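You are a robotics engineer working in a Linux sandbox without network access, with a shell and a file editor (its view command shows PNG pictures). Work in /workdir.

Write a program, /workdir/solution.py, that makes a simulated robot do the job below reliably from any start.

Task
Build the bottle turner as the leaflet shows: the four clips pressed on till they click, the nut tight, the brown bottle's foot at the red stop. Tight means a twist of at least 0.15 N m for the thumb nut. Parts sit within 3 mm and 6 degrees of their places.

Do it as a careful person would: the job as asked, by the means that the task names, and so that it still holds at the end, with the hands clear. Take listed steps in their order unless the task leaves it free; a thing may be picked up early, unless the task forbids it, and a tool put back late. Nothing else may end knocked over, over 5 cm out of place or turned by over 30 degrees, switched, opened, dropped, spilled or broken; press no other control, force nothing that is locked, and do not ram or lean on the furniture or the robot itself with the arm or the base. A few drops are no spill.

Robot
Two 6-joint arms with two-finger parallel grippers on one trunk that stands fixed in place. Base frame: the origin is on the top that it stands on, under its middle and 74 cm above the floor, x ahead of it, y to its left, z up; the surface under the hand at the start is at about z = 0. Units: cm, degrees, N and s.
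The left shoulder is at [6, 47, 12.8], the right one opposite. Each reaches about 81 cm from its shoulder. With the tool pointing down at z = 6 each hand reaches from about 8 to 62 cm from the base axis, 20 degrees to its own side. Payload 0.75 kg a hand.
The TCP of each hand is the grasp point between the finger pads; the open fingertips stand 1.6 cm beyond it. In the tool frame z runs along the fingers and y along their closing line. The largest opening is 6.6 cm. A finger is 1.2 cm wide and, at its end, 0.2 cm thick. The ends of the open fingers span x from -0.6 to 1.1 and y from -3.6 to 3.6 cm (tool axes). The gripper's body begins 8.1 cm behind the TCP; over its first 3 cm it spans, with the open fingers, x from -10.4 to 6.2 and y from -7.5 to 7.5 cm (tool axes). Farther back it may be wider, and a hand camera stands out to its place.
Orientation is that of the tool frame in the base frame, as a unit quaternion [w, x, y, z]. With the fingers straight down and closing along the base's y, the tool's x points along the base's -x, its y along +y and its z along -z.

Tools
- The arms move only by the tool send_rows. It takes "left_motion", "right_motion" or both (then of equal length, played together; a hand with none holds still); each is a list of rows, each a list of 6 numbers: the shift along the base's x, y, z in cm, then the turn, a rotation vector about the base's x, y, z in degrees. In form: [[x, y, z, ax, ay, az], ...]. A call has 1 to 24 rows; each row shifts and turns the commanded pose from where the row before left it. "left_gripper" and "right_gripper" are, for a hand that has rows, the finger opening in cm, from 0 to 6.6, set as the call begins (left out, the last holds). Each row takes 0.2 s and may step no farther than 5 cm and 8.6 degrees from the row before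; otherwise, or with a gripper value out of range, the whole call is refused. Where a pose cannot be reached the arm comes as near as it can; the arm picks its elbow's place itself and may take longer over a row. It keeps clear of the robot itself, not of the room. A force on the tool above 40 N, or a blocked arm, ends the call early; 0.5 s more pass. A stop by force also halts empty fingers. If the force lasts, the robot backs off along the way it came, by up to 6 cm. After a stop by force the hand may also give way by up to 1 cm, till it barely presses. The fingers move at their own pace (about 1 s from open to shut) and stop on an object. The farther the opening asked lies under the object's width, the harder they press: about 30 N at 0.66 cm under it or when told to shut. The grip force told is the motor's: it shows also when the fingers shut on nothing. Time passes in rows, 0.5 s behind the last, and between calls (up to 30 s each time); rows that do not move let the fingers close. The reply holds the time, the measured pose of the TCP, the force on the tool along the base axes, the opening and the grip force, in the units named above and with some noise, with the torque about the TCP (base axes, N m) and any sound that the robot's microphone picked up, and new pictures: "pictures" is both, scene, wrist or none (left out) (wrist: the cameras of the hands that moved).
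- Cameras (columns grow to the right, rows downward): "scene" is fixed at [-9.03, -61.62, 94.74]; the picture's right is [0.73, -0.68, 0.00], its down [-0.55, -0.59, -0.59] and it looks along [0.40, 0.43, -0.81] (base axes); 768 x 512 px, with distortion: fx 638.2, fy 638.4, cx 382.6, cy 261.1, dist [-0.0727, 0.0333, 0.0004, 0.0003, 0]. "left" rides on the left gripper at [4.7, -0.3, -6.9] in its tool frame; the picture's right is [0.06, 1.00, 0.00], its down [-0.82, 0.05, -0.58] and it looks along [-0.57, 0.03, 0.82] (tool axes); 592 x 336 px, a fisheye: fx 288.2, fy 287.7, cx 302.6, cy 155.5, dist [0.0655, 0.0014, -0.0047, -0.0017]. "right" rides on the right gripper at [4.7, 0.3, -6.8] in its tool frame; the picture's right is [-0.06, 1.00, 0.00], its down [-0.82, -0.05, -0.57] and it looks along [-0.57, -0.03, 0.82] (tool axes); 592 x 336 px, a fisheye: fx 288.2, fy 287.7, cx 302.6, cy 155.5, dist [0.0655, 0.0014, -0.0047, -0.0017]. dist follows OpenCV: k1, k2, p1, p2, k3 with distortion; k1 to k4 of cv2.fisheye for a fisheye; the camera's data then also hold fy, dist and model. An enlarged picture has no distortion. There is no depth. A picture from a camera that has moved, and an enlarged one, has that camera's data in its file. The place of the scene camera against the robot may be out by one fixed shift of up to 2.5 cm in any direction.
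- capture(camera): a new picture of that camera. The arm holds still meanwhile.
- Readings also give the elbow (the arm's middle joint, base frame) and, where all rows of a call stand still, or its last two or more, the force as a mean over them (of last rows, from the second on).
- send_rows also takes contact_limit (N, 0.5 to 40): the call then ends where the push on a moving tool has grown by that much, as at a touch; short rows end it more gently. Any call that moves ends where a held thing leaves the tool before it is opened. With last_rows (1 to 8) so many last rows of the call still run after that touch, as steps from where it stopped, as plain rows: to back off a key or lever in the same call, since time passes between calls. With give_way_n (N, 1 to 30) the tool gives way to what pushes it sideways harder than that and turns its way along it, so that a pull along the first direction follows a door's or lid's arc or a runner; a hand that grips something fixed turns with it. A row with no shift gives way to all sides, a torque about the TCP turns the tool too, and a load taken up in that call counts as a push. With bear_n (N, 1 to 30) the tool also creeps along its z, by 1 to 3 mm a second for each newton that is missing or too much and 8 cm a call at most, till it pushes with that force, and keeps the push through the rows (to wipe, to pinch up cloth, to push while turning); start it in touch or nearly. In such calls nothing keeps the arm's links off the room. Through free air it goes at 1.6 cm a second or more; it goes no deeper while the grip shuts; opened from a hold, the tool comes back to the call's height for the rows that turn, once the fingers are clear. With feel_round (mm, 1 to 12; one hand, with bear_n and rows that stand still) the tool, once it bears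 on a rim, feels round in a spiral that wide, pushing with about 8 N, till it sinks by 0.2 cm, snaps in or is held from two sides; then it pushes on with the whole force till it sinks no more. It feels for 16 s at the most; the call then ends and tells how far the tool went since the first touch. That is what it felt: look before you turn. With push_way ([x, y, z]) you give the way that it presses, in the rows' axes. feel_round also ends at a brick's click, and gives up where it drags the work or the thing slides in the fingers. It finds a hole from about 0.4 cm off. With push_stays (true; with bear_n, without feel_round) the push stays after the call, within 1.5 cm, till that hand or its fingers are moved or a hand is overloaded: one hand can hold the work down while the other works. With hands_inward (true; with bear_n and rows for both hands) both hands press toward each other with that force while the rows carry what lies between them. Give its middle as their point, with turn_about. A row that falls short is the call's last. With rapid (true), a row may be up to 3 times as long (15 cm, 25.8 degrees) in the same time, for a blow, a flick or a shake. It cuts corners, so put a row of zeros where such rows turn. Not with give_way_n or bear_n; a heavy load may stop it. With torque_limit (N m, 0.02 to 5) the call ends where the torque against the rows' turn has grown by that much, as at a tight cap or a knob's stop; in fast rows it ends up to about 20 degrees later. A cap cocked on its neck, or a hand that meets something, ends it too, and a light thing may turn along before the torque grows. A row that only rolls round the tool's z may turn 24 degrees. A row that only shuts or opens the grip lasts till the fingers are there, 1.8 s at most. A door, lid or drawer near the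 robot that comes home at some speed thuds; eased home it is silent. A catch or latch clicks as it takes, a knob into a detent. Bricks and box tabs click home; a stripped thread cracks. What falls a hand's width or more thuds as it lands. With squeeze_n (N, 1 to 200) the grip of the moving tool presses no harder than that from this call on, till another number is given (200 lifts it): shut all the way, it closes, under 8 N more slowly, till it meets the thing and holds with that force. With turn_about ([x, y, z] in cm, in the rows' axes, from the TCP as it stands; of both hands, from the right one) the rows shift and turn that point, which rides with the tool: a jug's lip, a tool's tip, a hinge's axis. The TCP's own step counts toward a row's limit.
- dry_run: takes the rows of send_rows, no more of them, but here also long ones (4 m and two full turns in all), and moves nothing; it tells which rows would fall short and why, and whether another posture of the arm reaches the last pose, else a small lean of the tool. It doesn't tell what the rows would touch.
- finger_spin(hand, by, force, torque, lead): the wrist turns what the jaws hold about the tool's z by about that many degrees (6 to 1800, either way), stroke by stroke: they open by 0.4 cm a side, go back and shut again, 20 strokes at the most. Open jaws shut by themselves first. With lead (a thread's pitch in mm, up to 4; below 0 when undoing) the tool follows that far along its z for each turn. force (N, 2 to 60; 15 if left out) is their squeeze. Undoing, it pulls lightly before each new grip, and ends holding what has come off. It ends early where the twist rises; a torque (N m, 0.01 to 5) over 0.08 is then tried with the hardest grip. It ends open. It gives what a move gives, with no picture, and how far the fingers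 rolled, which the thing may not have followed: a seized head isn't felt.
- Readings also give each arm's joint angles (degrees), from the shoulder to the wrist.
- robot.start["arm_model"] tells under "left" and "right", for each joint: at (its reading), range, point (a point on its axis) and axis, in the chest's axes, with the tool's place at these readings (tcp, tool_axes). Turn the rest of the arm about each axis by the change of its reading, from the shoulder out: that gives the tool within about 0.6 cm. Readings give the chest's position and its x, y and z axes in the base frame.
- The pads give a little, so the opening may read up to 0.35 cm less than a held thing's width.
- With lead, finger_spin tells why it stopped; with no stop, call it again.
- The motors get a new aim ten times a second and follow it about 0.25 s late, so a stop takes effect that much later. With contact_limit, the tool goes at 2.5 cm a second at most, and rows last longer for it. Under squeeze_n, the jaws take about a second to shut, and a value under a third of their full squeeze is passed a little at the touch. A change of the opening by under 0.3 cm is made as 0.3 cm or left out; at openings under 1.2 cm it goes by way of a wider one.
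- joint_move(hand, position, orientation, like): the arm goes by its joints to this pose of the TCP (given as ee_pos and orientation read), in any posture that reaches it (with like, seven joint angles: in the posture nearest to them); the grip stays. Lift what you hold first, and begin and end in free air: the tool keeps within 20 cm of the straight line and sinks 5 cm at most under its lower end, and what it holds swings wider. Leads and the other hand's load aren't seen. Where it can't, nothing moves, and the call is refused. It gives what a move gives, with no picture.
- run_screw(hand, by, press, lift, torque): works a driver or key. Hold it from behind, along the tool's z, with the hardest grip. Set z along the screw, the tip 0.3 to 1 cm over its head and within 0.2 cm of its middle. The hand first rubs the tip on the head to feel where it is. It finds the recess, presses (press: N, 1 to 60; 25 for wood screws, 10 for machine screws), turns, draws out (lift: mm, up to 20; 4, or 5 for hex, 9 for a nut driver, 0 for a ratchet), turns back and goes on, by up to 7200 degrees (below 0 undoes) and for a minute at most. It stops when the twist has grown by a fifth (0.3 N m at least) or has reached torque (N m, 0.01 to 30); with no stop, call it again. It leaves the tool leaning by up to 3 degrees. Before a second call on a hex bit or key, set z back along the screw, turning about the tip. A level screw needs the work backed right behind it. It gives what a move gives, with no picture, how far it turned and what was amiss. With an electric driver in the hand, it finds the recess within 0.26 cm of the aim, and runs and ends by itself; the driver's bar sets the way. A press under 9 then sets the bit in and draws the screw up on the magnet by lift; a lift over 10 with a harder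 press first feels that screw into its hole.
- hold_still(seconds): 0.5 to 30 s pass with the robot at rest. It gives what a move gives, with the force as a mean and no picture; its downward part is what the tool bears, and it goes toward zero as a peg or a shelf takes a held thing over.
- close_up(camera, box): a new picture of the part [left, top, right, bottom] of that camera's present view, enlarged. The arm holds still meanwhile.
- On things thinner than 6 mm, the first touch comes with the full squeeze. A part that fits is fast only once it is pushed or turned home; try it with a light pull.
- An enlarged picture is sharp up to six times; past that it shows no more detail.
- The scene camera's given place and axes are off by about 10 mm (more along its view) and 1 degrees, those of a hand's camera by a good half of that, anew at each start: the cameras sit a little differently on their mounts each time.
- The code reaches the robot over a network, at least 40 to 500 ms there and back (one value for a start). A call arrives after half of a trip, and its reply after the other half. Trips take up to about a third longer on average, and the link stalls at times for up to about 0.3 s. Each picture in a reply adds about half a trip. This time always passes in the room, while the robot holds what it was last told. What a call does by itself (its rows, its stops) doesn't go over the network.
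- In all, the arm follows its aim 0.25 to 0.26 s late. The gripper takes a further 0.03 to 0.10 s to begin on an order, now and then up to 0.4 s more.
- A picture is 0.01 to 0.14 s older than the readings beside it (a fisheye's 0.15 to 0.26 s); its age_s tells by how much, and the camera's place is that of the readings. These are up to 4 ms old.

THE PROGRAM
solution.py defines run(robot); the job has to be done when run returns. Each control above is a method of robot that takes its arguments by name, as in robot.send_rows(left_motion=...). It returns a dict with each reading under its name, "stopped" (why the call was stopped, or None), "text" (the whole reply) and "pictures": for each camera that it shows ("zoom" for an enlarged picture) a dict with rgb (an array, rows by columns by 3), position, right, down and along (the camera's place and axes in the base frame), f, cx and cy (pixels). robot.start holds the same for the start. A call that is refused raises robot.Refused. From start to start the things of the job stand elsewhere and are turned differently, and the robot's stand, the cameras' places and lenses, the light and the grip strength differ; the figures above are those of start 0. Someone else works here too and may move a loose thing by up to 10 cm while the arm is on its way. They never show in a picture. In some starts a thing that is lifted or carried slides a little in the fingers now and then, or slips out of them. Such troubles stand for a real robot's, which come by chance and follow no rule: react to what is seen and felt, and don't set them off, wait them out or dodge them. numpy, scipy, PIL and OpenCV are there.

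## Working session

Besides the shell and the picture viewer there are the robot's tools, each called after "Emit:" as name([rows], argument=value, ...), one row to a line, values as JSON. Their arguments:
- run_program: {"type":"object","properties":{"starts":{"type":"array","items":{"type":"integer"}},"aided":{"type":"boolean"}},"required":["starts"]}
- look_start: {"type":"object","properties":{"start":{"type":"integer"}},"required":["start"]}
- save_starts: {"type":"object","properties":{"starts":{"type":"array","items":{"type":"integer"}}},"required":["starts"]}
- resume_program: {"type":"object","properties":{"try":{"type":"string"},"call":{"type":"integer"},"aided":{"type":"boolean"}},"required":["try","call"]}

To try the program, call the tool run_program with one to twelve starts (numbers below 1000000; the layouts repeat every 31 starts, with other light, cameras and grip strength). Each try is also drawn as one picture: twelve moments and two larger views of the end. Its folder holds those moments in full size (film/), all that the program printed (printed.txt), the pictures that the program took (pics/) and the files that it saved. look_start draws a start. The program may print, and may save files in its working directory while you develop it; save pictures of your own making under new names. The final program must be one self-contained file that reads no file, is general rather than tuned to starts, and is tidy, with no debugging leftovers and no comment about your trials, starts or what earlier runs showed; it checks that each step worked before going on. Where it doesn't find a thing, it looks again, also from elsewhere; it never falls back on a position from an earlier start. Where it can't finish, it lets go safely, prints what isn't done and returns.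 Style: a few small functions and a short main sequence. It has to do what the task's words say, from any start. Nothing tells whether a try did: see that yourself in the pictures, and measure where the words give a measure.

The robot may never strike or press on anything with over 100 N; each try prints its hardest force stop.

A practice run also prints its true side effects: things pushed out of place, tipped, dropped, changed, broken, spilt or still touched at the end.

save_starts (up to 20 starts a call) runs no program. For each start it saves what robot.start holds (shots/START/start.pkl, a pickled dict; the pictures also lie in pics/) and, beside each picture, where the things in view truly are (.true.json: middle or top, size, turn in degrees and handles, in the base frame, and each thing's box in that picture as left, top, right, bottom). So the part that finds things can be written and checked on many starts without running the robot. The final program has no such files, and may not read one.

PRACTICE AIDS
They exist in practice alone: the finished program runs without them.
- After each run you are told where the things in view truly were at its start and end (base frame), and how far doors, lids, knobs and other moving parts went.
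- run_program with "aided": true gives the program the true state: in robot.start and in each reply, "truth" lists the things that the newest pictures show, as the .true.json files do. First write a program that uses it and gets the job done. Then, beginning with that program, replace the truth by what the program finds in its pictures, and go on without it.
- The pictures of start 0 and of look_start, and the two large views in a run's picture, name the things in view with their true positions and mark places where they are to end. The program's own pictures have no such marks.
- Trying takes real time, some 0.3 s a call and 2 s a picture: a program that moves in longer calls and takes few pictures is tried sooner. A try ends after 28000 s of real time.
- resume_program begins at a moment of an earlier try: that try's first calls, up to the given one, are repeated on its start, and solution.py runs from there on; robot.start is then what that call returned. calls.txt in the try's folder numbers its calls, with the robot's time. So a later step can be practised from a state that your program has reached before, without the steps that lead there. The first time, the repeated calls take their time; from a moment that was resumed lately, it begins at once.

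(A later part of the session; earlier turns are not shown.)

```bash
cd /workdir; cat src/i_work.py
```

```text
# ---------------------------------------------------------------- taking a part


def recheck(picture, thing, covers, score):
    """See from close by whether a thing that fell lies another way up than it seemed."""
    kind, pose, rivals = thing.kind, thing.pose, []
    reach = np.linalg.norm(kind.shape.high - kind.shape.low) / 2.5  # a fit farther off has met a neighbour
    middle, level = (kind.shape.low + kind.shape.high) / 2, pose[:2, np.argmin(abs(pose[2, :3]))]
    for rest, turn in product(kind.rests, range(0, 360, 90)):
        guess = about_z(np.degrees(np.arctan2(level[1], level[0])) + turn) @ rest
        guess = moved(guess, (apply(pose, middle) - apply(guess, middle)) * [1, 1, 0])
        if guess[:3, 2] @ pose[:3, 2] < 0.7:
            rivals.append(sight(picture, Thing(kind, guess), covers, 0.7, 15))
    rivals = [found for found in rivals if np.linalg.norm(apply(found.pose, middle) - apply(pose, middle)) < reach]
    best = max(rivals, key=lambda found: found.score + 0.03 * is_upright(found.pose), default=None)
    if best and best.score > score + (0.1 if is_upright(pose) else 0.04):
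        thing.pose = levelled(best.pose, kind)
        raise Setback(f"the {kind.name} lies otherwise than it seemed")


def take(bench, plan, lift=4):
    """Look at the thing from nearer and nearer, grip it and lift it."""
    hand, thing, grasp = plan.hand, plan.thing, plan.turn @ plan.grasp
    print("== take", thing.kind.name, hand.side, "cost %.1f lean %d" % (plan.cost, np.degrees(np.arcsin(-plan.grasp[2, 0]))), plan.width, plan.opening, thing.pose[:3, 3], hand.reply.get("clock"), hand.robot.n)
    thing.failed_grasps.append(plan.grasp)
    make_way(bench, hand)
    bench.swing(hand, thing.pose @ grasp @ at(-BACK), width=plan.opening)
    for backs, doubt in (((2.8,), 0.35), ((1.2, 0), 0.12)):
        picture = hand.look(thing.pose)
        found = sight(picture, thing, bench.covers(picture, thing), doubt, 15 * doubt)
        print("see %.2f %.2f %d" % (found.share, found.score, found.seen), gap(thing.pose, found.pose))
        if thing.fallen:
            recheck(picture, thing, bench.covers(picture, thing), max(found.score, FAINT))
        if found.score < FAINT:
            bench.blanks.append(thing.pose[:3, 3])
            thing.lose()
            raise Setback(f"the {thing.kind.name} isn't where it was")
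        thing.pose = found.pose
        for back in backs:
            hand.settle(thing.pose @ grasp @ at(-back), 0.25 if back else 0.12)
    if thing.kind.support and is_ready(thing):
        thing.home = thing.pose
    hold = inv(hand.pose) @ thing.pose @ plan.turn
    if not hand.grab(plan.width, 0.35):
        print("grip", hand.width, hand.reply[hand.side + "_finger_force"], hand.reply["stopped"])
        hand.grip(plan.opening)
        raise Setback(f"the fingers missed the {thing.kind.name}")
    print("grip", hand.width, gap(inv(plan.grasp), hold))
    hand.load, hand.hold, hand.held_width, thing.handled = thing, hold, hand.width, True
    thing.failed_grasps.pop()
    hand.glide(moved(hand.pose, (0, 0, lift)))


def let_go(hand):
    """Take the load off the arm, open the fingers a little and draw them back."""
    hand.load = None
    hand.follow([hand.joints] * 3, free=False, width=opening(hand.held_width + 0.1, 0.8))
    hand.glide(hand.pose @ at(-BACK), free=False)


def turned_goal(bench, hand, goal):
    """The goal, turned as suits the way the load is held, and the effort there."""
    efforts = bench.put_efforts(hand, hand.load, goal, inv(hand.hold), hand.held_width)
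    return goal @ hand.load.kind.turns[np.argmin(efforts)], min(efforts)


def set_down(bench, hand, spot):
    """Put the load down on the table."""
    thing, goal = hand.load, turned_goal(bench, hand, spot)[0]
    print("== set down", thing.kind.name, goal[:3, 3])
    bench.swing(hand, moved(goal, (0, 0, 4)) @ inv(hand.hold))
    hand.look(goal)
    hand.settle(moved(goal, (0, 0, 0.8)) @ inv(hand.hold), 0.3)
    lowest = apply(goal @ inv(hand.hold), finger_shape(round(hand.width, 1)).points)[:, 2].min()
    sink(hand, goal, 0, max(0.15, thing.kind.floor, 0.35 - lowest))
    let_go(hand)
    thing.pose, thing.failed_grasps = goal, []


def put_aside(bench, hand):
    """Put the load back on its support, or on a free spot of the table."""
    thing = hand.load
    spots = list(bench.free_spots(thing, thing.kind.rests[0])) if thing.home is None else [thing.home]
    if not spots:
        raise Setback(f"there is no room to put the {thing.kind.name} down")
    set_down(bench, hand, min(spots, key=lambda spot: turned_goal(bench, hand, spot)[1]))


def restage(bench, things, goal, bound):
    """The best way to move one of the things to a spot from where it is easier to take to the goal, or at least more upright."""
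    best = None
    for thing in things:
        kind, middle = thing.kind, (thing.pose + goal)[:3, 3] / 2
        for rest in kind.rests[bool(kind.support):1 if is_ready(thing) else None]:
            for spot in sorted(bench.free_spots(thing, rest), key=lambda each: np.linalg.norm(each[:3, 3] - middle))[:8]:
                onward = min(bench.plan(thing, spot, goal, kind.grips, bound).cost, 30 - 10 * rest[2, 2])
                if onward < bound:
                    first = bench.plan(thing, thing.pose, spot, kind.grips + kind.spare_grips, bound - onward)
                    if first.hand:
                        best, bound = (first, spot), first.cost + onward
    return best


def fetch(bench, kind, goal):
    """Take up a loose thing of this kind in a grip that suits the goal; gives the hand."""
    for _ in range(4):
        if any(thing.pose is None for thing in bench.loose(kind)):
            search(bench, [kind])
        things = [thing for thing in bench.loose(kind) if thing.pose is not None]
        things = ([thing for thing in things if np.linalg.norm(gap(thing.pose, goal)[:3]) < 3]
                  or [thing for thing in things if thing.score > CLEAR] or things)
        plans = [bench.plan(thing, thing.pose, goal, kind.grips) for thing in things]
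        plan = min(plans, key=lambda each: each.cost, default=Plan(np.inf))
        detour = restage(bench, things, goal, plan.cost - 1) if plan.cost > 3.5 else None
        if detour:
            first, spot = detour
            take(bench, first)
            set_down(bench, first.hand, spot)
        elif plan.hand:
            take(bench, plan)
            return plan.hand
        else:
            for thing in things:
                thing.lose()
            break
    raise Setback(f"no {kind.name} is found within reach")


# ---------------------------------------------------------------- fitting a part


# Shifts ahead, to the left and up, as the hand faces: to look past its load, and to try again for a hole.
LOOKOUTS = [(0, 0, 0), (0, 4.5, 0), (0, -4.5, 0), (-9, 6, 2), (-9, -6, 2), (-16, 12, 2), (-16, -12, 2), (5, 9, 4), (5, -9, 4)]
ASIDES = [(0, 0, 0)] * 3 + [(x * step, y * step, 0) for step in (0.12, 0.24) for x, y in [(1, 0), (-1, 0), (0, 1), (0, -1)]]
TWIST, TIGHT = 0.22, 0.25  # N m at which a quick stroke on the nut ends, and a slow one
PITCH = 0.1


def over(goal, kind, up):
    return moved(goal, goal[:3, 0] * kind.slant * max(up, 0) + [0, 0, up])


def height(hand, goal):
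    """How far the load is above its goal."""
    return (hand.pose @ hand.hold)[2, 3] - goal[2, 3]


def as_faced(tool, shift):
    return apply(about_z(heading_of(tool @ about_y(180))), shift)


def sink(hand, goal, force, floor):
    """Lower the load in small steps to that height over the goal; where it is held up, bear on it with at most that force."""
    kind, push = hand.load.kind, 0
    while (before := height(hand, goal)) > floor and push <= (force if before > 0.1 else min(force, 8)):
        up = max(before - (0.7 if 1 < before < kind.depth - 0.6 else 0.35), floor - 0.15)
        hand.follow([hand.solve(over(goal, kind, up) @ inv(hand.hold))], free=False, push=push)
        print("  sink", push, gap(np.eye(4), inv(goal) @ hand.pose @ hand.hold), hand.reply[hand.side + "_ft_force"], hand.reply["stopped"] or "", hand.heard)
        push = 0 if height(hand, goal) < before - 0.15 else push + 4


def locate(bench, hand, host, seat, otherwise=None, picture=None):
    """Look where a seat on its host appears; gives otherwise if too much is hidden to tell."""
    picture = picture or hand.look(host.pose @ seat)
    base = found = sight(picture, bench.base, bench.covers(picture, bench.base, hand.load), 0.3, 1.5)
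    print("base %.2f %.2f %.2f %.2f" % (found.share, found.score, found.whole, found.doubt(host.stance @ seat)), gap(bench.base.pose, found.pose))
    if base.whole > 0.06 and base.score < CLEAR:
        hand.glide(moved(hand.pose, (0, 0, 5)), free=False)
        find_base(bench)
        raise Setback("the base isn't where it was")
    if base.doubt(np.eye(4)) < 0.2:
        bench.shift_base(levelled(base.pose, BASE))
    if host is not bench.base:
        guess = base.pose @ host.seat
        link = carry(guess, base.pose)
        found = fit(picture, host.kind.shape, guess, link @ base.cov @ link.T + spread(guess, guess, *host.play),
                    bench.covers(picture, host, hand.load))
        print("host %.2f %.2f %d %.2f" % (found.share, found.score, found.seen, found.doubt(seat)), gap(np.eye(4), inv(guess) @ found.pose))
    if found.doubt(seat) < 0.12 and found.score > FAINT:
        anchor = inv(base.pose) @ found.pose @ at(host.kind.anchor)
        host.stance = frame(anchor[:3, 3], (0, 0, heading_of(anchor))) @ at(-host.kind.anchor)
    elif otherwise is None or base.doubt(host.stance @ seat) > 0.18:
        return otherwise
    return base.pose @ host.stance @ seat


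def approach(bench, hand, host, seat):
    """Bring the load over its seat, and give the seat's pose; if the load hides it from everywhere, the other hand looks."""
    kind = hand.load.kind
    for shift in LOOKOUTS:
        pose = over(host.pose @ seat, kind, kind.depth + 4) @ inv(hand.hold)
        pose = moved(pose, as_faced(pose, shift))
        if bench.risk(hand, hand.solve(pose)) < 20 and (hand.solve(pose)[2] > 33 or not any(shift)):
            bench.swing(hand, pose)
            goal = locate(bench, hand, host, seat)
            check_reach(hand, over(host.pose @ seat, kind, kind.depth + 2) @ inv(hand.hold))
            if goal is not None:
                break
    else:
        find_base(bench)
        goal = host.pose @ seat
    if any(shift):
        bench.swing(hand, over(goal, kind, kind.depth + 3) @ inv(hand.hold))
    return goal


def seated(kind, miss, grace=(0, 0, 0)):
    """Whether a thing that is off its seat by this pose sits well; grace adds to its leeway."""
    miss, (aside, up, tilt) = gap(np.eye(4), miss), np.add(kind.leeway, grace)
    angles = miss[3:5 if kind.symmetry < 90 else 6]
    return abs(miss[:2]).max() < aside and -0.7 < miss[2] < up and np.linalg.norm(angles) < tilt


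def check_reach(hand, pose):
    if hand.strain(hand.solve(pose)) == np.inf:
        raise Setback(f"the {hand.load.kind.name} can't be brought to its place as it is held")


def lower(bench, hand, host, seat, goal, shift):
    """Lower the load to the mouth of its seat, looking on the way, and on into it, shifted thus; gives the seat's pose."""
    kind = hand.load.kind
    for up in (1.9, 1.1, 0.45):
        if up < 1.9:
            goal = locate(bench, hand, host, seat, goal)
        hover = over(moved(goal, shift), kind, kind.depth + up) @ inv(hand.hold)
        check_reach(hand, hover)
        hand.glide(hover)
        print("  hover", gap(np.eye(4), inv(goal) @ hand.pose @ hand.hold))
    hand.settle(hover, 0.13, hand.hold[:3, 3], 0.3)
    for step in kind.entry:
        hand.glide(moved(goal, shift) @ step @ inv(hand.hold), free=False)
        print("  entry", gap(np.eye(4), inv(goal) @ hand.pose @ hand.hold), hand.reply[hand.side + "_ft_force"])
    sink(hand, moved(goal, shift), min(kind.push, 8), kind.floor)
    if 0.2 < height(hand, goal) < kind.depth - 0.4:
        sink(hand, goal, kind.push, kind.floor)
    return locate(bench, hand, host, seat, goal)


def insert(bench, hand, host, seat):
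    """Bring the load into its seat by eye; after a miss, lift it, allow for how it drifted and try a little to one side."""
    kind = hand.load.kind
    goal, effort = turned_goal(bench, hand, host.pose @ seat)
    print("== insert", kind.name, "effort %.1f" % effort, hand.robot.n)
    if effort == np.inf:
        put_aside(bench, hand)
        raise Setback(f"the {kind.name} needs another grip")
    seat = inv(host.pose) @ goal @ about_z(STROKE * (kind is NUT))
    goal, drift = approach(bench, hand, host, seat), np.zeros(3)
    for aside in ASIDES:
        aside = as_faced(hand.pose, aside)
        goal = lower(bench, hand, host, seat, goal, aside - drift)
        print("in", gap(np.eye(4), inv(goal) @ hand.load.pose), drift)
        if seated(kind, inv(goal) @ hand.load.pose) or "snap" in hand.heard:
            return goal
        miss = (hand.load.pose - over(goal, kind, height(hand, goal)))[:3, 3] - aside
        drift = np.clip(drift + 0.5 * miss, -0.3, 0.3)
        hand.glide(moved(hand.pose, (0, 0, kind.depth + 2.8 - height(hand, goal))), free=False)
    put_aside(bench, hand)
    raise Setback(f"the {kind.name} didn't go in")


def inspect(bench, hand, thing, host, seat):
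    """Check by eye, from two places if need be, that the thing sits in its seat; if not, it counts as loose again."""
    for again in (False, True):
        if again:
            bench.swing(hand, overlook(hand, thing.pose[:3, 3], thing.pose[2, 3] + thing.kind.shape.high[2] + 8))
        picture = hand.look(thing.pose)
        goal = locate(bench, hand, host, seat, host.pose @ seat, picture)
        found, askew = (fit(picture, thing.kind.shape, goal, spread(goal, goal, *doubts), bench.covers(picture, thing))
                        for doubts in [((0.2, 0.15, 0.2), (4, 1, 2)), ((0.6, 0.6, 0.3), 12)])
        print("final %.2f %.2f %d" % (found.share, found.score, found.seen), gap(np.eye(4), inv(goal) @ found.pose), "%.2f" % askew.score, gap(np.eye(4), inv(goal) @ askew.pose) if askew.score > found.score + 0.03 else "")
        if askew.score > found.score + 0.08:
            found = askew
        if found.score > FAINT and seated(thing.kind, inv(goal) @ found.pose, (0.15, 0, 4)):
            return
    thing.lose()
    if found.score > FAINT:
        thing.pose = found.pose
    raise Setback(f"the {thing.kind.name} didn't stay in its place")


def mount(bench, kind, host, seat, finish=None):
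    """Fit a thing of this kind into the seat on its host."""
    hand = next((hand for hand in bench.hands if hand.load), None) or fetch(bench, kind, host.pose @ seat)
    thing, hand.heard = hand.load, ""
    goal = insert(bench, hand, host, seat)
    if finish:
        finish(hand, goal, host)
    thing.seat = thing.stance = inv(bench.base.pose) @ host.pose @ seat
    thing.pose = bench.base.pose @ thing.seat
    let_go(hand)
    thing.snapped = "snap" in hand.heard
    if not thing.snapped:
        inspect(bench, hand, thing, host, seat)
    return thing


def reach_for(bench, thing, grips):
    """The easiest way to grip a thing where it sits."""
    plan = bench.plan(thing, thing.pose, thing.pose, grips)
    if not plan.hand:
        raise Setback(f"the {thing.kind.name} is out of reach")
    return plan


def bear_down(hand):
    """Press straight down, harder and harder, till something snaps."""
    start = aim = hand.pose
    for force in (8, 16, 22, 27, 32, 36):
        hand.follow([hand.solve(aim)], free=False, push=force)
        drift = apply(hand.pose, PAD) - apply(start, PAD)
        print("  press", force, drift, gap(start, hand.pose)[3:], hand.reply[hand.side + "_ft_force"], hand.reply["stopped"] or "", hand.heard)
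        if "snap" in hand.heard or hand.reply["stopped"] or np.linalg.norm(drift) > 0.6:
            break
        aim = moved(aim, -drift * [0.6, 0.6, 0])
    hand.follow([hand.solve(start)] * 2, free=False)


def press(bench, clip):
    """Set the fingertips on the clip and press it till it snaps."""
    plan = reach_for(bench, clip, [((0, 0, 1.9), 0, 1.2)])
    hand, grasp = plan.hand, plan.turn @ plan.grasp
    tip = np.array([0.28 - 0.5 * np.sign(round(grasp[2, 0], 3)), 0, 1.55])
    grasp = moved(grasp, [0, 0, 1.4] - apply(grasp, tip))
    print("== press", hand.side, "cost %.1f lean %d" % (plan.cost, np.degrees(np.arcsin(-plan.grasp[2, 0]))), hand.robot.n)
    make_way(bench, hand)
    bench.swing(hand, clip.pose @ at(4) @ grasp, width=2.8)
    goal = locate(bench, hand, clip, np.eye(4), clip.pose)
    hand.glide(goal @ at(2) @ grasp, width=1.6)
    goal = locate(bench, hand, clip, np.eye(4), goal)
    if not seated(CLIP, inv(clip.seat) @ clip.stance):
        clip.seat, clip.pose = None, goal
        raise Setback("a clip sits too far aside to be pressed")
    for up in (1, 0.4):
        hand.glide(goal @ at(up) @ grasp)
    hand.heard = ""
    hand.glide(goal @ at(-0.1) @ grasp, free=False)
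    print("  touch", gap(np.eye(4), inv(goal) @ hand.pose @ inv(grasp)))
    bear_down(hand)
    hand.glide(moved(hand.pose, (0, 0, 5)), free=False)
    clip.snapped = "snap" in hand.heard
    if not clip.snapped:
        raise Setback("a clip didn't click")


def fit_clip(bench, block):
    """Set a clip on the block, unless one waits there, and press it home."""
    waiting = [thing for thing in bench.fitted() if thing.kind is CLIP and not thing.snapped]
    clip = waiting[0] if waiting else mount(bench, CLIP, block, at(4.2))
    if not clip.snapped:
        press(bench, clip)


def line_up(hand, goal, base):
    """Hold the bottle just clear of the rollers, exactly at its place along them."""
    hand.settle(moved(goal, (0, 0, 0.2)) @ inv(hand.hold), 0.07, hand.hold[:3, 3], 0.4)


def foot_miss(bench, bottle):
    """Look down on the bottle's foot; gives how far it is from its place at the stop."""
    foot = bottle.pose @ frame((-10, 0, 0))
    views = [(hand, pointing(foot[:3, 3], heading_of(foot) + heading, lean) @ at(-8))
             for heading, lean in ((0, -25), (45, 0), (90, 15)) for hand in bench.hands]
    hand, pose = min(views, key=lambda view: bench.risk(view[0], view[0].solve(view[1])))
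    make_way(bench, hand)
    bench.swing(hand, pose, width=OPEN)
    picture = hand.look(foot)
    goal = locate(bench, hand, bench.base, bottle.seat, bottle.pose, picture)
    found = fit(picture, BOTTLE.shape, goal, spread(goal, goal, (0.3, 0.1, 0.1), (1, 0.5, 1)), bench.covers(picture, bottle))
    print("foot", hand.side, round(heading_of(inv(foot) @ pose @ about_y(180))), "%.2f" % found.score, gap(np.eye(4), inv(goal) @ found.pose), hand.robot.n)
    return (inv(goal) @ found.pose)[0, 3]


def lay_bottle(bench):
    """Lay the bottle on the rollers, and lift it along them till its foot is seen to be at the stop."""
    bottle, seat = bench.one(BOTTLE), frame((-0.06, -2, 8.65))
    if bottle.seat is None:
        mount(bench, BOTTLE, bench.base, seat, line_up)
    for allowed in (0.12, 0.12, 0.15, 0.2):
        miss = foot_miss(bench, bottle)
        if abs(miss) < allowed:
            return
        plan, bottle.seat = reach_for(bench, bottle, BOTTLE.grips), None
        take(bench, plan, 0.3)
        line_up(plan.hand, bottle.pose @ frame((-miss, 0, 0)), bench.base)
        let_go(plan.hand)
        bottle.seat, bottle.pose = seat, bench.base.pose @ seat
    raise Setback("the bottle's foot isn't at the stop")


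def stroke(hand, axis, hold, end, **options):
    """Turn the hand about the z of this frame till what it holds has that heading."""
    start = heading_of(inv(axis) @ hand.pose @ hold)
    headings = np.r_[np.linspace(start, end, int(abs(end - start) / 7.5) + 2)[1:], end]
    hand.follow([hand.solve(axis @ about_z(heading) @ inv(hold)) for heading in headings], free=False, **options)
    print("  stroke", gap(np.eye(4), inv(axis) @ hand.pose @ hold), "%.2f" % np.dot(hand.reply[hand.side + "_moment"], hand.pose[:3, 2]), hand.width, (hand.reply["stopped"] or "")[:70], hand.heard)


def engage(hand, goal, arm):
    """Give the nut its first turn, pressing lightly."""
    stroke(hand, goal @ at(-0.3, (0, 0, -STROKE)), hand.hold, -STROKE, torque_limit=TWIST)


def square_up(hand, goal, arm):
    """With the hopper in its hole, swing the arm square to the base; leave the hopper against the way the post leans."""
    hole = frame((0, -7.5, 0))
    aside = (inv(arm.stance @ hole) @ arm.seat @ hole)[0, 3]
    print("  square up", aside)
    hand.glide(moved(goal, arm.pose[:3, :2] @ [aside + 0.06, 0.15]) @ inv(hand.hold), free=False)


def twist(hand):
    """How hard the nut resists the hand's turn."""
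    return -np.dot(hand.reply[hand.side + "_moment"], hand.pose[:3, 2])


def pull_tight(hand, axis, hold, idle):
    """Turn the nut on in small steps, with no stop to jerk it back; gives the most twist that is felt twice running."""
    felt, most = [0], 0
    for heading in range(STROKE - 3, -10, -3):
        hand.follow([hand.solve(axis @ about_z(heading) @ inv(hold))] * 2, free=False)
        felt.append(twist(hand) - idle)
        most = max(most, min(felt[-2:]))
        if most > TIGHT:
            break
    print("  pull %.2f idle %.2f" % (most, idle), np.round(felt[1:], 2), gap(np.eye(4), inv(axis) @ hand.pose @ hold), hand.reply[hand.side + "_finger_force"], hand.heard)
    return most


def tighten(bench, arm):
    """Set the nut on its stud, run it down in quick strokes till it resists, and pull it tight in slow ones."""
    nut = bench.one(NUT)
    if nut.seat is None:
        mount(bench, NUT, arm, at(1.15), engage)
    plan = reach_for(bench, nut, NUT.grips)
    grasp = at(0.25 * abs(plan.grasp[2, 0])) @ plan.grasp  # a leaning fingertip reaches lower
    hand, hold, idle, firm = plan.hand, inv(grasp), [], 0
    seat = NUT.turns[np.argmin(bench.put_efforts(hand, nut, nut.pose, grasp, plan.width))]
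    print("== tighten cost %.1f lean %d" % (plan.cost, np.degrees(np.arcsin(-plan.grasp[2, 0]))), hand.robot.n)
    make_way(bench, hand)
    bench.swing(hand, nut.pose @ seat @ about_z(STROKE) @ grasp @ at(-3), width=3.6)
    for _ in range(28):
        stud = locate(bench, hand, arm, np.eye(4), arm.pose)
        axis = stud @ about_z(-heading_of(inv(bench.base.pose) @ stud)) @ at(nut.seat[2, 3] - arm.seat[2, 3]) @ seat
        hand.settle(axis @ about_z(STROKE) @ grasp, 0.12)
        if not hand.grab(plan.width, 0.5):
            hand.grip(3.6)
            break
        if firm:
            felt = pull_tight(hand, axis, hold, np.clip(np.median(idle), 0, 0.06))
        else:
            stroke(hand, axis, hold, -STROKE, torque_limit=TWIST)
            felt = TWIST if hand.reply["stopped"] else twist(hand) - np.median(idle or 0)
            idle.append(twist(hand))
        sunk = (STROKE - heading_of(inv(axis) @ hand.pose @ hold)) / 360 * PITCH
        nut.seat[2, 3] = max(nut.seat[2, 3] - sunk, arm.seat[2, 3] + 0.6)
        firm = firm + 1 if felt > 0.17 else 0
        hand.grip(3.6)
        if (firm > 2 or firm > 1 and felt > TIGHT) and nut.seat[2, 3] < arm.seat[2, 3] + 0.68:
            arm.play = 0.15, (0.6, 0.4, 3)
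            return hand.glide(hand.pose @ at(-BACK), free=False)
        if not hand.command_known:
            hand.pin_command()
        stroke(hand, axis @ at(0.7), hold, STROKE)
    hand.glide(hand.pose @ at(-BACK), free=False)
    inspect(bench, hand, nut, arm, inv(arm.seat) @ nut.seat)
    raise Setback("the thumb nut isn't tight")


def straighten(bench, arm):
    """The nut drags the arm round as it bites: take the arm by its end and swing it back, a little past square for the play."""
    plan = reach_for(bench, arm, [((0, -7.5, 0.15), turn, 3) for turn in (90, 270)])
    hand, grasp = plan.hand, plan.grasp
    make_way(bench, hand)
    bench.swing(hand, arm.pose @ grasp @ at(-4), width=plan.opening)
    for allowed in (1.5, 2.2, 3, 4):
        pose = locate(bench, hand, arm, np.eye(4), arm.pose)
        skew = heading_of(inv(arm.seat) @ arm.stance)
        print("skew %.1f" % skew, hand.side, "cost %.1f" % plan.cost)
        if abs(skew) < allowed:
            return
        hand.settle(pose @ grasp, 0.12)
        hand.grip(0)
        hand.glide(pose @ about_z(-skew - 2.5 * np.sign(skew)) @ grasp, 0.15, free=False)
        hand.grip(plan.opening)
        hand.glide(hand.pose @ at(-4), free=False)
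    raise Setback("the hopper arm isn't square to the base")
```

```bash
cd /workdir; cat src/a_geometry.py src/b_vision.py
```

```text
"""Build the bottle turner.

Each part has a small model whose outline is fitted to the hand cameras' pictures: to find it, to see how it sits in
the fingers, to steer it into its seat and to check it there. A step that meets a Setback looks again and is repeated.
"""
from collections import namedtuple
from contextlib import suppress
from functools import lru_cache
from itertools import islice, product

import cv2
import numpy as np
from scipy.optimize import least_squares
from scipy.spatial.transform import Rotation

# ---------------------------------------------------------------- geometry (cm, degrees)


def unit(v):
    v = np.asarray(v, float)
    return v / np.maximum(np.linalg.norm(v, axis=-1, keepdims=True), 1e-12)


def frame(shift=(0, 0, 0), turn=(0, 0, 0)):
    pose = np.eye(4)
    pose[:3, :3] = cv2.Rodrigues(np.radians(np.asarray(turn, float)))[0]
    pose[:3, 3] = shift
    return pose


def about_y(angle):
    return frame(turn=(0, angle, 0))


def about_z(angle):
    return frame(turn=(0, 0, angle))


ALONG_X = about_y(90)


def from_axes(axes, origin):
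    u, _, v = np.linalg.svd(np.transpose(axes))
    pose = frame(origin)
    pose[:3, :3] = u @ v
    return pose


def inv(pose):
    back = np.eye(4)
    back[:3, :3] = pose[:3, :3].T
    back[:3, 3] = -pose[:3, :3].T @ pose[:3, 3]
    return back


def apply(pose, points):
    return np.asarray(points, float) @ pose[:3, :3].T + pose[:3, 3]


def gap(a, b):
    """The shift and turn, in the outer axes, that take pose a to pose b."""
    turn = Rotation.from_matrix(b[:3, :3] @ a[:3, :3].T).as_rotvec(degrees=True)
    return np.r_[b[:3, 3] - a[:3, 3], turn]


def moved(pose, shift=(0, 0, 0), turn=(0, 0, 0)):
    """The pose shifted, and turned about its own origin, in the outer axes."""
    new = frame(turn=turn) @ pose
    new[:3, 3] = pose[:3, 3] + shift
    return new


def heading_of(pose):
    return np.degrees(np.arctan2(pose[1, 0] - pose[0, 1], pose[0, 0] + pose[1, 1]))


def is_upright(pose):
    return pose[2, 2] > 0.7


def carry(pose, pivot):
    """The matrix that takes a small shift and turn of the frame pivot into the axes of pose."""
    link = inv(pose) @ pivot
    matrix = np.kron(np.eye(2), link[:3, :3])
    matrix[:3, 3:] = np.radians(np.cross(link[:3, 3], link[:3, :3].T).T)
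    return matrix


def spread(pose, pivot, shift, turn):
    """Covariance, in the axes of pose, of errors that are given in the frame pivot."""
    root = carry(pose, pivot) * np.r_[np.broadcast_to(shift, 3), np.broadcast_to(turn, 3)]
    return root @ root.T


def rect(width, depth, z, x=0, y=0, radius=0):
    angles = np.linspace(0, np.pi / 2, 5 if radius else 1)
    return np.array([[x + a * (width / 2 - radius) + radius * np.cos(t),
                      y + b * (depth / 2 - radius) + radius * np.sin(t), z]
                     for k, (a, b) in enumerate([(1, 1), (-1, 1), (-1, -1), (1, -1)])
                     for t in angles + k * np.pi / 2])


def box(colour, low, high):
    (x, y, _), (width, depth, _) = np.add(low, high) / 2, np.subtract(high, low)
    return loft(colour, [rect(width, depth, z, x, y) for z in (low[2], high[2])])


def circle(diameter, z, x=0, y=0):
    t = np.arange(32) * np.pi / 16
    return np.c_[x + diameter / 2 * np.cos(t), y + diameter / 2 * np.sin(t), np.full(32, z)]


def loft(colour, rings, pose=np.eye(4)):
    """A stack of convex rings as (colour, edges, solids); an edge is two ends and two face normals."""
    ring = apply(pose, rings)
    ahead = np.roll(ring, -1, 1)
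    side = unit(np.cross(ahead[1:] - ring[:-1], ring[1:] - ahead[:-1]))
    axis = np.tile(unit(np.cross(ring[0], ahead[0]).sum(0)), (1, ring.shape[1], 1))
    faces = np.concatenate([-axis, side, axis])
    around = np.stack([ring, ahead, faces[:-1], faces[1:]], 2)
    along = np.stack([ring[:-1], ring[1:], side, np.roll(side, 1, 1)], 2)
    solids = []
    for k, normals in enumerate(side):
        normals = np.r_[normals, axis[0, :1], -axis[0, :1]]
        solids.append((normals, (normals @ np.r_[ring[k], ring[k + 1]].T).max(1)))
    return colour, np.r_[around.reshape(-1, 4, 3), along.reshape(-1, 4, 3)], solids


def turned(colour, profile, pose=np.eye(4)):
    return loft(colour, [circle(diameter, z) for diameter, z in profile], pose)


def rim(colour, ring, hole=True):
    """The border of an upward face, with the colour outside it (a hole) or inside it."""
    ahead = np.roll(ring, -1, 0)
    up = np.tile([0.0, 0.0, 1.0], (len(ring), 1))
    away = unit(np.cross(up, ahead - ring)) * (1 if hole else -1)
    return colour, np.stack([ring, ahead, up, away], 1), []


def band(colour, diameter, x, way):
    """The border of a painted band round the x axis; way points off the paint."""
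    ring = apply(ALONG_X, circle(diameter, x))
    return colour, np.stack([ring, np.roll(ring, -1, 0), unit(ring * [0, 1, 1]), np.tile([way, 0, 0], (32, 1))], 1), []


class Shape:
    """Convex solids, and points along their edges."""

    def __init__(self, step, *pieces):
        self.solids = [solid for piece in pieces for solid in piece[2]]
        edges = np.concatenate([piece[1] for piece in pieces])
        owner = np.concatenate([np.full(len(piece[1]), k) for k, piece in enumerate(pieces)])
        length = np.linalg.norm(edges[:, 1] - edges[:, 0], axis=1)
        count = np.maximum(np.round(length / step), 1).astype(int)
        part = np.concatenate([(np.arange(n) + 0.5) / n for n in count])
        start, end, one, two = np.repeat(edges, count, 0).transpose(1, 0, 2)
        owner = np.repeat(owner, count)
        points = start + part[:, None] * (end - start)
        is_rim = np.array([not piece[2] for piece in pieces])[owner]
        keep = is_rim | (self.distance(points + 0.01 * one) > 1e-4) & (self.distance(points + 0.01 * two) > 1e-4)
        self.points, self.way, self.one, self.two = points[keep], unit(end - start)[keep], one[keep], two[keep]
        self.is_rim = is_rim[keep]
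        self.length = np.repeat(length / count, count)[keep]
        self.colour = np.array([piece[0] for piece in pieces])[owner[keep]]
        self.low, self.high = points.min(0), points.max(0)

    def distance(self, points):
        return np.min([(points @ normals.T - limits).max(1) for normals, limits in self.solids], 0)

    def hides(self, eye, points, grow):
        hidden = np.zeros(len(points), bool)
        for normals, limits in self.solids:
            rate = (points - eye) @ normals.T
            at = (limits + grow - normals @ eye) / np.where(rate == 0, 1e-12, rate)
            hidden |= np.where(rate < 0, at, 0).max(1, initial=0) < np.where(rate >= 0, at, 1).min(1, initial=1)
        return hidden


# ---------------------------------------------------------------- fitting shapes to pictures


def ramp(x, low, high):
    return np.clip((x - low) / (high - low), 0, 1)


TABLE = (4, 64), (-62, 62)  # the stretch of x and y that is searched

# How much a pixel looks like each material, from a = log red/green, b = log blue/green, v = log green.
COLOURS = {
    "green": lambda a, b, v: ramp(a, -0.03, -0.22) * ramp(b, 0.15, 0) * ramp(v, 5.45, 5.3),
    "orange": lambda a, b, v: ramp(a, 0.15, 0.45) * ramp(b, -0.25, -0.45),
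    "red": lambda a, b, v: ramp(a, 0.5, 0.85) * ramp(b, -0.65, -0.45),
    "brown": lambda a, b, v: ramp(a + 0.25 * b, 0.15, 0.35),
    "lit brown": lambda a, b, v: ramp(a + 0.25 * b, 0, 0.3) - 1.2 * np.maximum(v, 4.4),
    "glass": lambda a, b, v: 0.8 * ramp(a, 0.05, 0.45) + 0.7 * ramp(v, 5.2, 4.3),
    "blue": lambda a, b, v: ramp(b, 0.1, 0.3),
    "lit blue": lambda a, b, v: 2 * v + ramp(b, 0.1, 0.3),
    "yellow": lambda a, b, v: ramp(b + 0.8 * a, -0.35, -0.7),
    "lit yellow": lambda a, b, v: ramp(b, -0.15, -0.55),
    "wood": lambda a, b, v: ramp(b, -0.1, -0.3) * ramp(a, -0.25, -0.15) * ramp(v, 3.8, 4.4),
    "lit wood": lambda a, b, v: 2.5 * v + 1.5 * ramp(b, -0.05, -0.25),
    "black": lambda a, b, v: ramp(v, 5.1, 4.3) * ramp(np.hypot(a - 0.05, b + 0.05), 0.6, 0.2),
    "white": lambda a, b, v: 4 * cv2.dilate(v, np.ones((3, 3))),
    "grey": lambda a, b, v: ramp(a - b, 0.2, 0.1),
    "paper": lambda a, b, v: 4 * v + 2 * b,
}


def sample(image, pixels):
    flat = pixels.reshape(len(pixels), -1, 2).astype(np.float32)
    values = cv2.remap(image, flat, None, cv2.INTER_LINEAR, borderMode=cv2.BORDER_REPLICATE)
    return values.reshape(pixels.shape[:-1] + image.shape[2:])


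class Picture:
    """An enlarged (pinhole) picture, its camera's pose and its colour cast."""

    def __init__(self, data, pose, cast):
        self.image = cv2.GaussianBlur(np.asarray(data["rgb"], np.float32), (0, 0), 0.7)
        self.focal, self.centre, self.pose = data["f"], np.array([data["cx"], data["cy"]]), pose
        red, green, blue = cv2.split(np.log(self.image + 6))
        self.tints = red - green - np.float32(cast[0]), blue - green - np.float32(cast[1]), green
        self.maps, self.data, self.cast = {}, data, cast

    def likeness(self, colour, blur=0):
        if (colour, blur) not in self.maps:
            self.maps[colour, blur] = (cv2.GaussianBlur(self.likeness(colour), (0, 0), blur) if blur
                                       else COLOURS[colour](*self.tints).astype(np.float32))
        return self.maps[colour, blur]

    def project(self, points):
        local = apply(inv(self.pose), points)
        return local[..., :2] / np.maximum(local[..., 2:], 1e-3) * self.focal + self.centre

    def shows(self, points, covers=()):
        """Which points lie in the picture and behind none of the (shape, pose) covers."""
        pixels = self.project(points)
        seen = (pixels > 4).all(1) & (pixels < np.array(self.image.shape[1::-1]) - 5).all(1)
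        for shape, pose in covers:
            eye = apply(inv(pose), self.pose[:3, 3])
            seen[seen] = ~shape.hides(eye, apply(inv(pose), points[seen]), 0.08)
        return seen


class Outline:
    """A shape's visible edges: pixels, outward normals, and how the pixels follow the pose."""

    def __init__(self, picture, shape, pose, covers):
        eye = apply(inv(pose), picture.pose[:3, 3])
        sight = unit(eye - shape.points)
        one, two = (shape.one * sight).sum(1), (shape.two * sight).sum(1)
        crease = (np.minimum(one, two) > 0.1) & ((shape.one * shape.two).sum(1) < 0.9)
        i = np.flatnonzero(np.where(shape.is_rim, one > 0.1, (one * two < 0) | crease) & (shape.colour != ""))
        i = i[~shape.hides(eye, shape.points[i], -0.01)]
        shown = picture.shows(apply(pose, shape.points[i]), covers)
        self.whole, i = shown.sum() / max(len(i), 1), i[shown]
        outward = shape.two[i] + shape.one[i] * ~shape.is_rim[i, None]
        backed = shape.hides(eye, 30 * (shape.points[i] + 0.03 * outward - eye) + eye, -0.01)
        self.colour = np.where(~shape.is_rim[i] & (crease[i] | backed), "any", shape.colour[i])
        self.index, self.points, self.border = i, shape.points[i], self.colour != "any"
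        self.pixels = picture.project(apply(pose, self.points))
        self.motion = np.stack([picture.project(apply(pose @ frame(d[:3], d[3:]), self.points)) - self.pixels
                                for d in np.eye(6) * 1e-3], -1) * 1e3
        along = (self.motion[..., :3] * shape.way[i, None]).sum(-1)
        self.normal = unit(along[:, ::-1] * [1, -1])
        self.normal *= np.sign(np.einsum("ni,nij,nj->n", self.normal, self.motion[..., :3], outward))[:, None]
        self.slope = np.einsum("ni,nij->nj", self.normal, self.motion)
        self.length = np.minimum(np.linalg.norm(along, axis=1) * shape.length[i], 12)

    def contrast(self, picture, pixels, width, blur=0):
        """The fall of the material's likeness across the outline, at pixels (points by trials by 2)."""
        fall = np.zeros(pixels.shape[:2])
        for colour in set(self.colour[self.border]):
            k, image = self.colour == colour, picture.likeness(colour, blur)
            step = width * self.normal[k, None]
            fall[k] = sample(image, pixels[k] - step) - sample(image, pixels[k] + step)
        return np.clip(fall, -1, 1)

    def offsets(self, picture, reach):
        """How far the picture's edges lie from the outline, and how clear they are (over 0.5: of the right colour)."""
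        steps = np.arange(-reach - 2, reach + 3)
        line = self.pixels[:, None] + steps[:, None] * self.normal[:, None]
        beside = 1.3 * self.normal[:, None, ::-1] * [1, -1]
        rgb = sum(sample(picture.image, line + k * beside) for k in (-1, 0, 1)) / 3
        steep = np.linalg.norm(rgb[:, 2:] - rgb[:, :-2], axis=2)
        peak = (steep[:, 1:-1] >= steep[:, 2:]) & (steep[:, 1:-1] >= steep[:, :-2])
        clear = peak * ramp(steep[:, 1:-1], 3, 9) * (0.5 + 0.5 * ramp(self.contrast(picture, line[:, 2:-2], 2.5), 0.08, 0.35))
        best = (clear * (1 + steep[:, 1:-1] / 300) * np.exp(-(steps[2:-2] / reach) ** 2)).argmax(1)
        rows = np.arange(len(best))
        before, at, after = (steep[rows, best + k] for k in range(3))
        fine = 0.5 * (before - after) / np.minimum(before - 2 * at + after, -1e-6)
        return steps[best + 2] + fine.clip(-1, 1), clear[rows, best]


def likely_steps(picture, outline, cov):
    """A few pose changes within cov that put the outline on its material's borders."""
    random = np.random.default_rng(0)
    root = np.linalg.cholesky(cov)
    motion, length = outline.motion @ root, outline.length * outline.border
    loose = np.sqrt((np.square(outline.slope @ root)).sum(1).mean())
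    widest = max(2, np.linalg.norm(outline.pixels.std(0)) / 4)
    trials, jitter = np.zeros((1, 6)), 1.3
    while jitter * loose > 1.5 or len(trials) == 1:
        trials = np.r_[trials, trials[random.integers(len(trials), size=700)] + jitter * random.normal(size=(700, 6))]
        width = 2 ** round(np.log2(np.clip(jitter * loose / 3, 2, min(widest, 16))))
        pixels = outline.pixels[:, None] + (motion @ trials.T).transpose(0, 2, 1)
        score = length @ outline.contrast(picture, pixels, width, width / 2) / length.sum()
        trials = trials[np.argsort(0.004 * (trials ** 2).sum(1) - score)[:20]]
        jitter *= 0.55
    return trials[[0, 4, 19]] @ root.T


class Fit:
    """A shape's pose in a picture; share is how much of its border was found, score counts all its edges."""

    def __init__(self, picture, shape, guess, cov, covers, step, reaches):
        self.pose, self.cov = guess @ frame(step[:3], step[3:]), cov
        self.share = self.score = self.seen = self.whole = 0.0
        prior = np.linalg.inv(cov)
        for reach in reaches:
            outline = Outline(picture, shape, self.pose, covers)
            if outline.border.sum() < 8:
                return
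            offset, clear = outline.offsets(picture, reach)
            drift = gap(np.eye(4), inv(guess) @ self.pose)
            weight = clear ** 2 * outline.length / max(outline.length @ outline.border, 100) * 80
            step = np.zeros(6)
            for scale in np.maximum(reach * np.array([0.7, 0.35, 0.2, 0.1]), 0.6):
                pull = outline.slope.T * weight / (1 + ((offset - outline.slope @ step) / scale) ** 2)
                self.cov = np.linalg.inv(prior + pull @ outline.slope)
                step = self.cov @ (pull @ offset - prior @ drift)
            self.pose = self.pose @ frame(step[:3], step[3:])
        miss = abs(offset - outline.slope @ step)
        self.seen, self.whole = outline.length @ outline.border, outline.whole
        self.share = (ramp(clear, 0.5, 1) * (miss < 1.5)) @ outline.length / self.seen
        edges = (np.sqrt(clear) / (1 + miss ** 2)) @ outline.length / outline.length.sum()
        self.score = 0.35 * self.share + 0.65 * edges - 0.0015 * drift @ prior @ drift

    def doubt(self, place):
        """How uncertain this place on the shape is left, sideways."""
        sideways = carry(place, np.eye(4))[:2]
        return np.sqrt(np.linalg.eigvalsh(sideways @ self.cov @ sideways.T)[-1])


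def fit(picture, shape, guess, cov, covers=()):
    """The best fit of the shape near the guessed pose."""
    outline = Outline(picture, shape, guess, covers)
    starts = [(np.zeros(6), (3, 3, 2))]
    if outline.border.sum() >= 8:
        starts += zip(likely_steps(picture, outline, cov), [(4, 3, 3, 2), (8, 5, 3, 2), (6, 4, 3, 2)])
    return max((Fit(picture, shape, guess, cov, covers, *start) for start in starts), key=lambda found: found.score)


def places(picture, colour, size, heights, covers, count):
    """Likely (x, y, heading) of a patch of this colour and size on level planes, the best first."""
    cell = 0.25 if max(size) < 6 or colour == "white" else 0.5
    xs, ys = np.arange(*TABLE[0], cell), np.arange(*TABLE[1], cell)
    image, plan = picture.likeness(colour), 0
    if colour == "white":
        image = ramp(image - picture.likeness(colour, 4), 0.03, 0.3)
    for height in heights:
        plane = np.stack(np.meshgrid(xs, ys, [height], indexing="ij"), -1)[:, :, 0]
        seen = picture.shows(plane[::4, ::4].reshape(-1, 3), covers).reshape(-1, len(ys[::4]))
        plan += sample(image, picture.project(plane)).clip(0, 1) * cv2.resize(np.float32(seen), plane.shape[1::-1]) / len(heights)
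    reach = int((np.hypot(*size) / 2 + 1.5) / cell)
    offsets = np.stack(np.meshgrid(*[np.arange(-reach, reach + 1) * cell] * 2, [0], indexing="ij"), -1)[:, :, 0]
    headings = range(0, 180, 10) if max(size) > 4 else [0]
    scores = []
    for heading in headings:
        out = (abs(apply(about_z(-heading), offsets)[..., :2]) - np.array(size) / 2).max(-1)
        inside = (out <= 0) & ((out > -0.4) | (colour != "white"))
        around = (out > 0.5) & (out < 1.5) | (out < -1) & (colour == "white")
        scores.append(cv2.filter2D(plan, -1, inside / inside.sum() - 0.7 * around / around.sum()))
    score, found = np.max(scores, 0), []
    while len(found) < count and score.max() > 0.15:
        i, j = np.unravel_index(score.argmax(), score.shape)
        found.append((xs[i], ys[j], headings[np.argmax([s[i, j] for s in scores])]))
        score[np.linalg.norm(plane[..., :2] - found[-1][:2], axis=2) < max(2.2, max(size) / 5)] = 0
    return found
```

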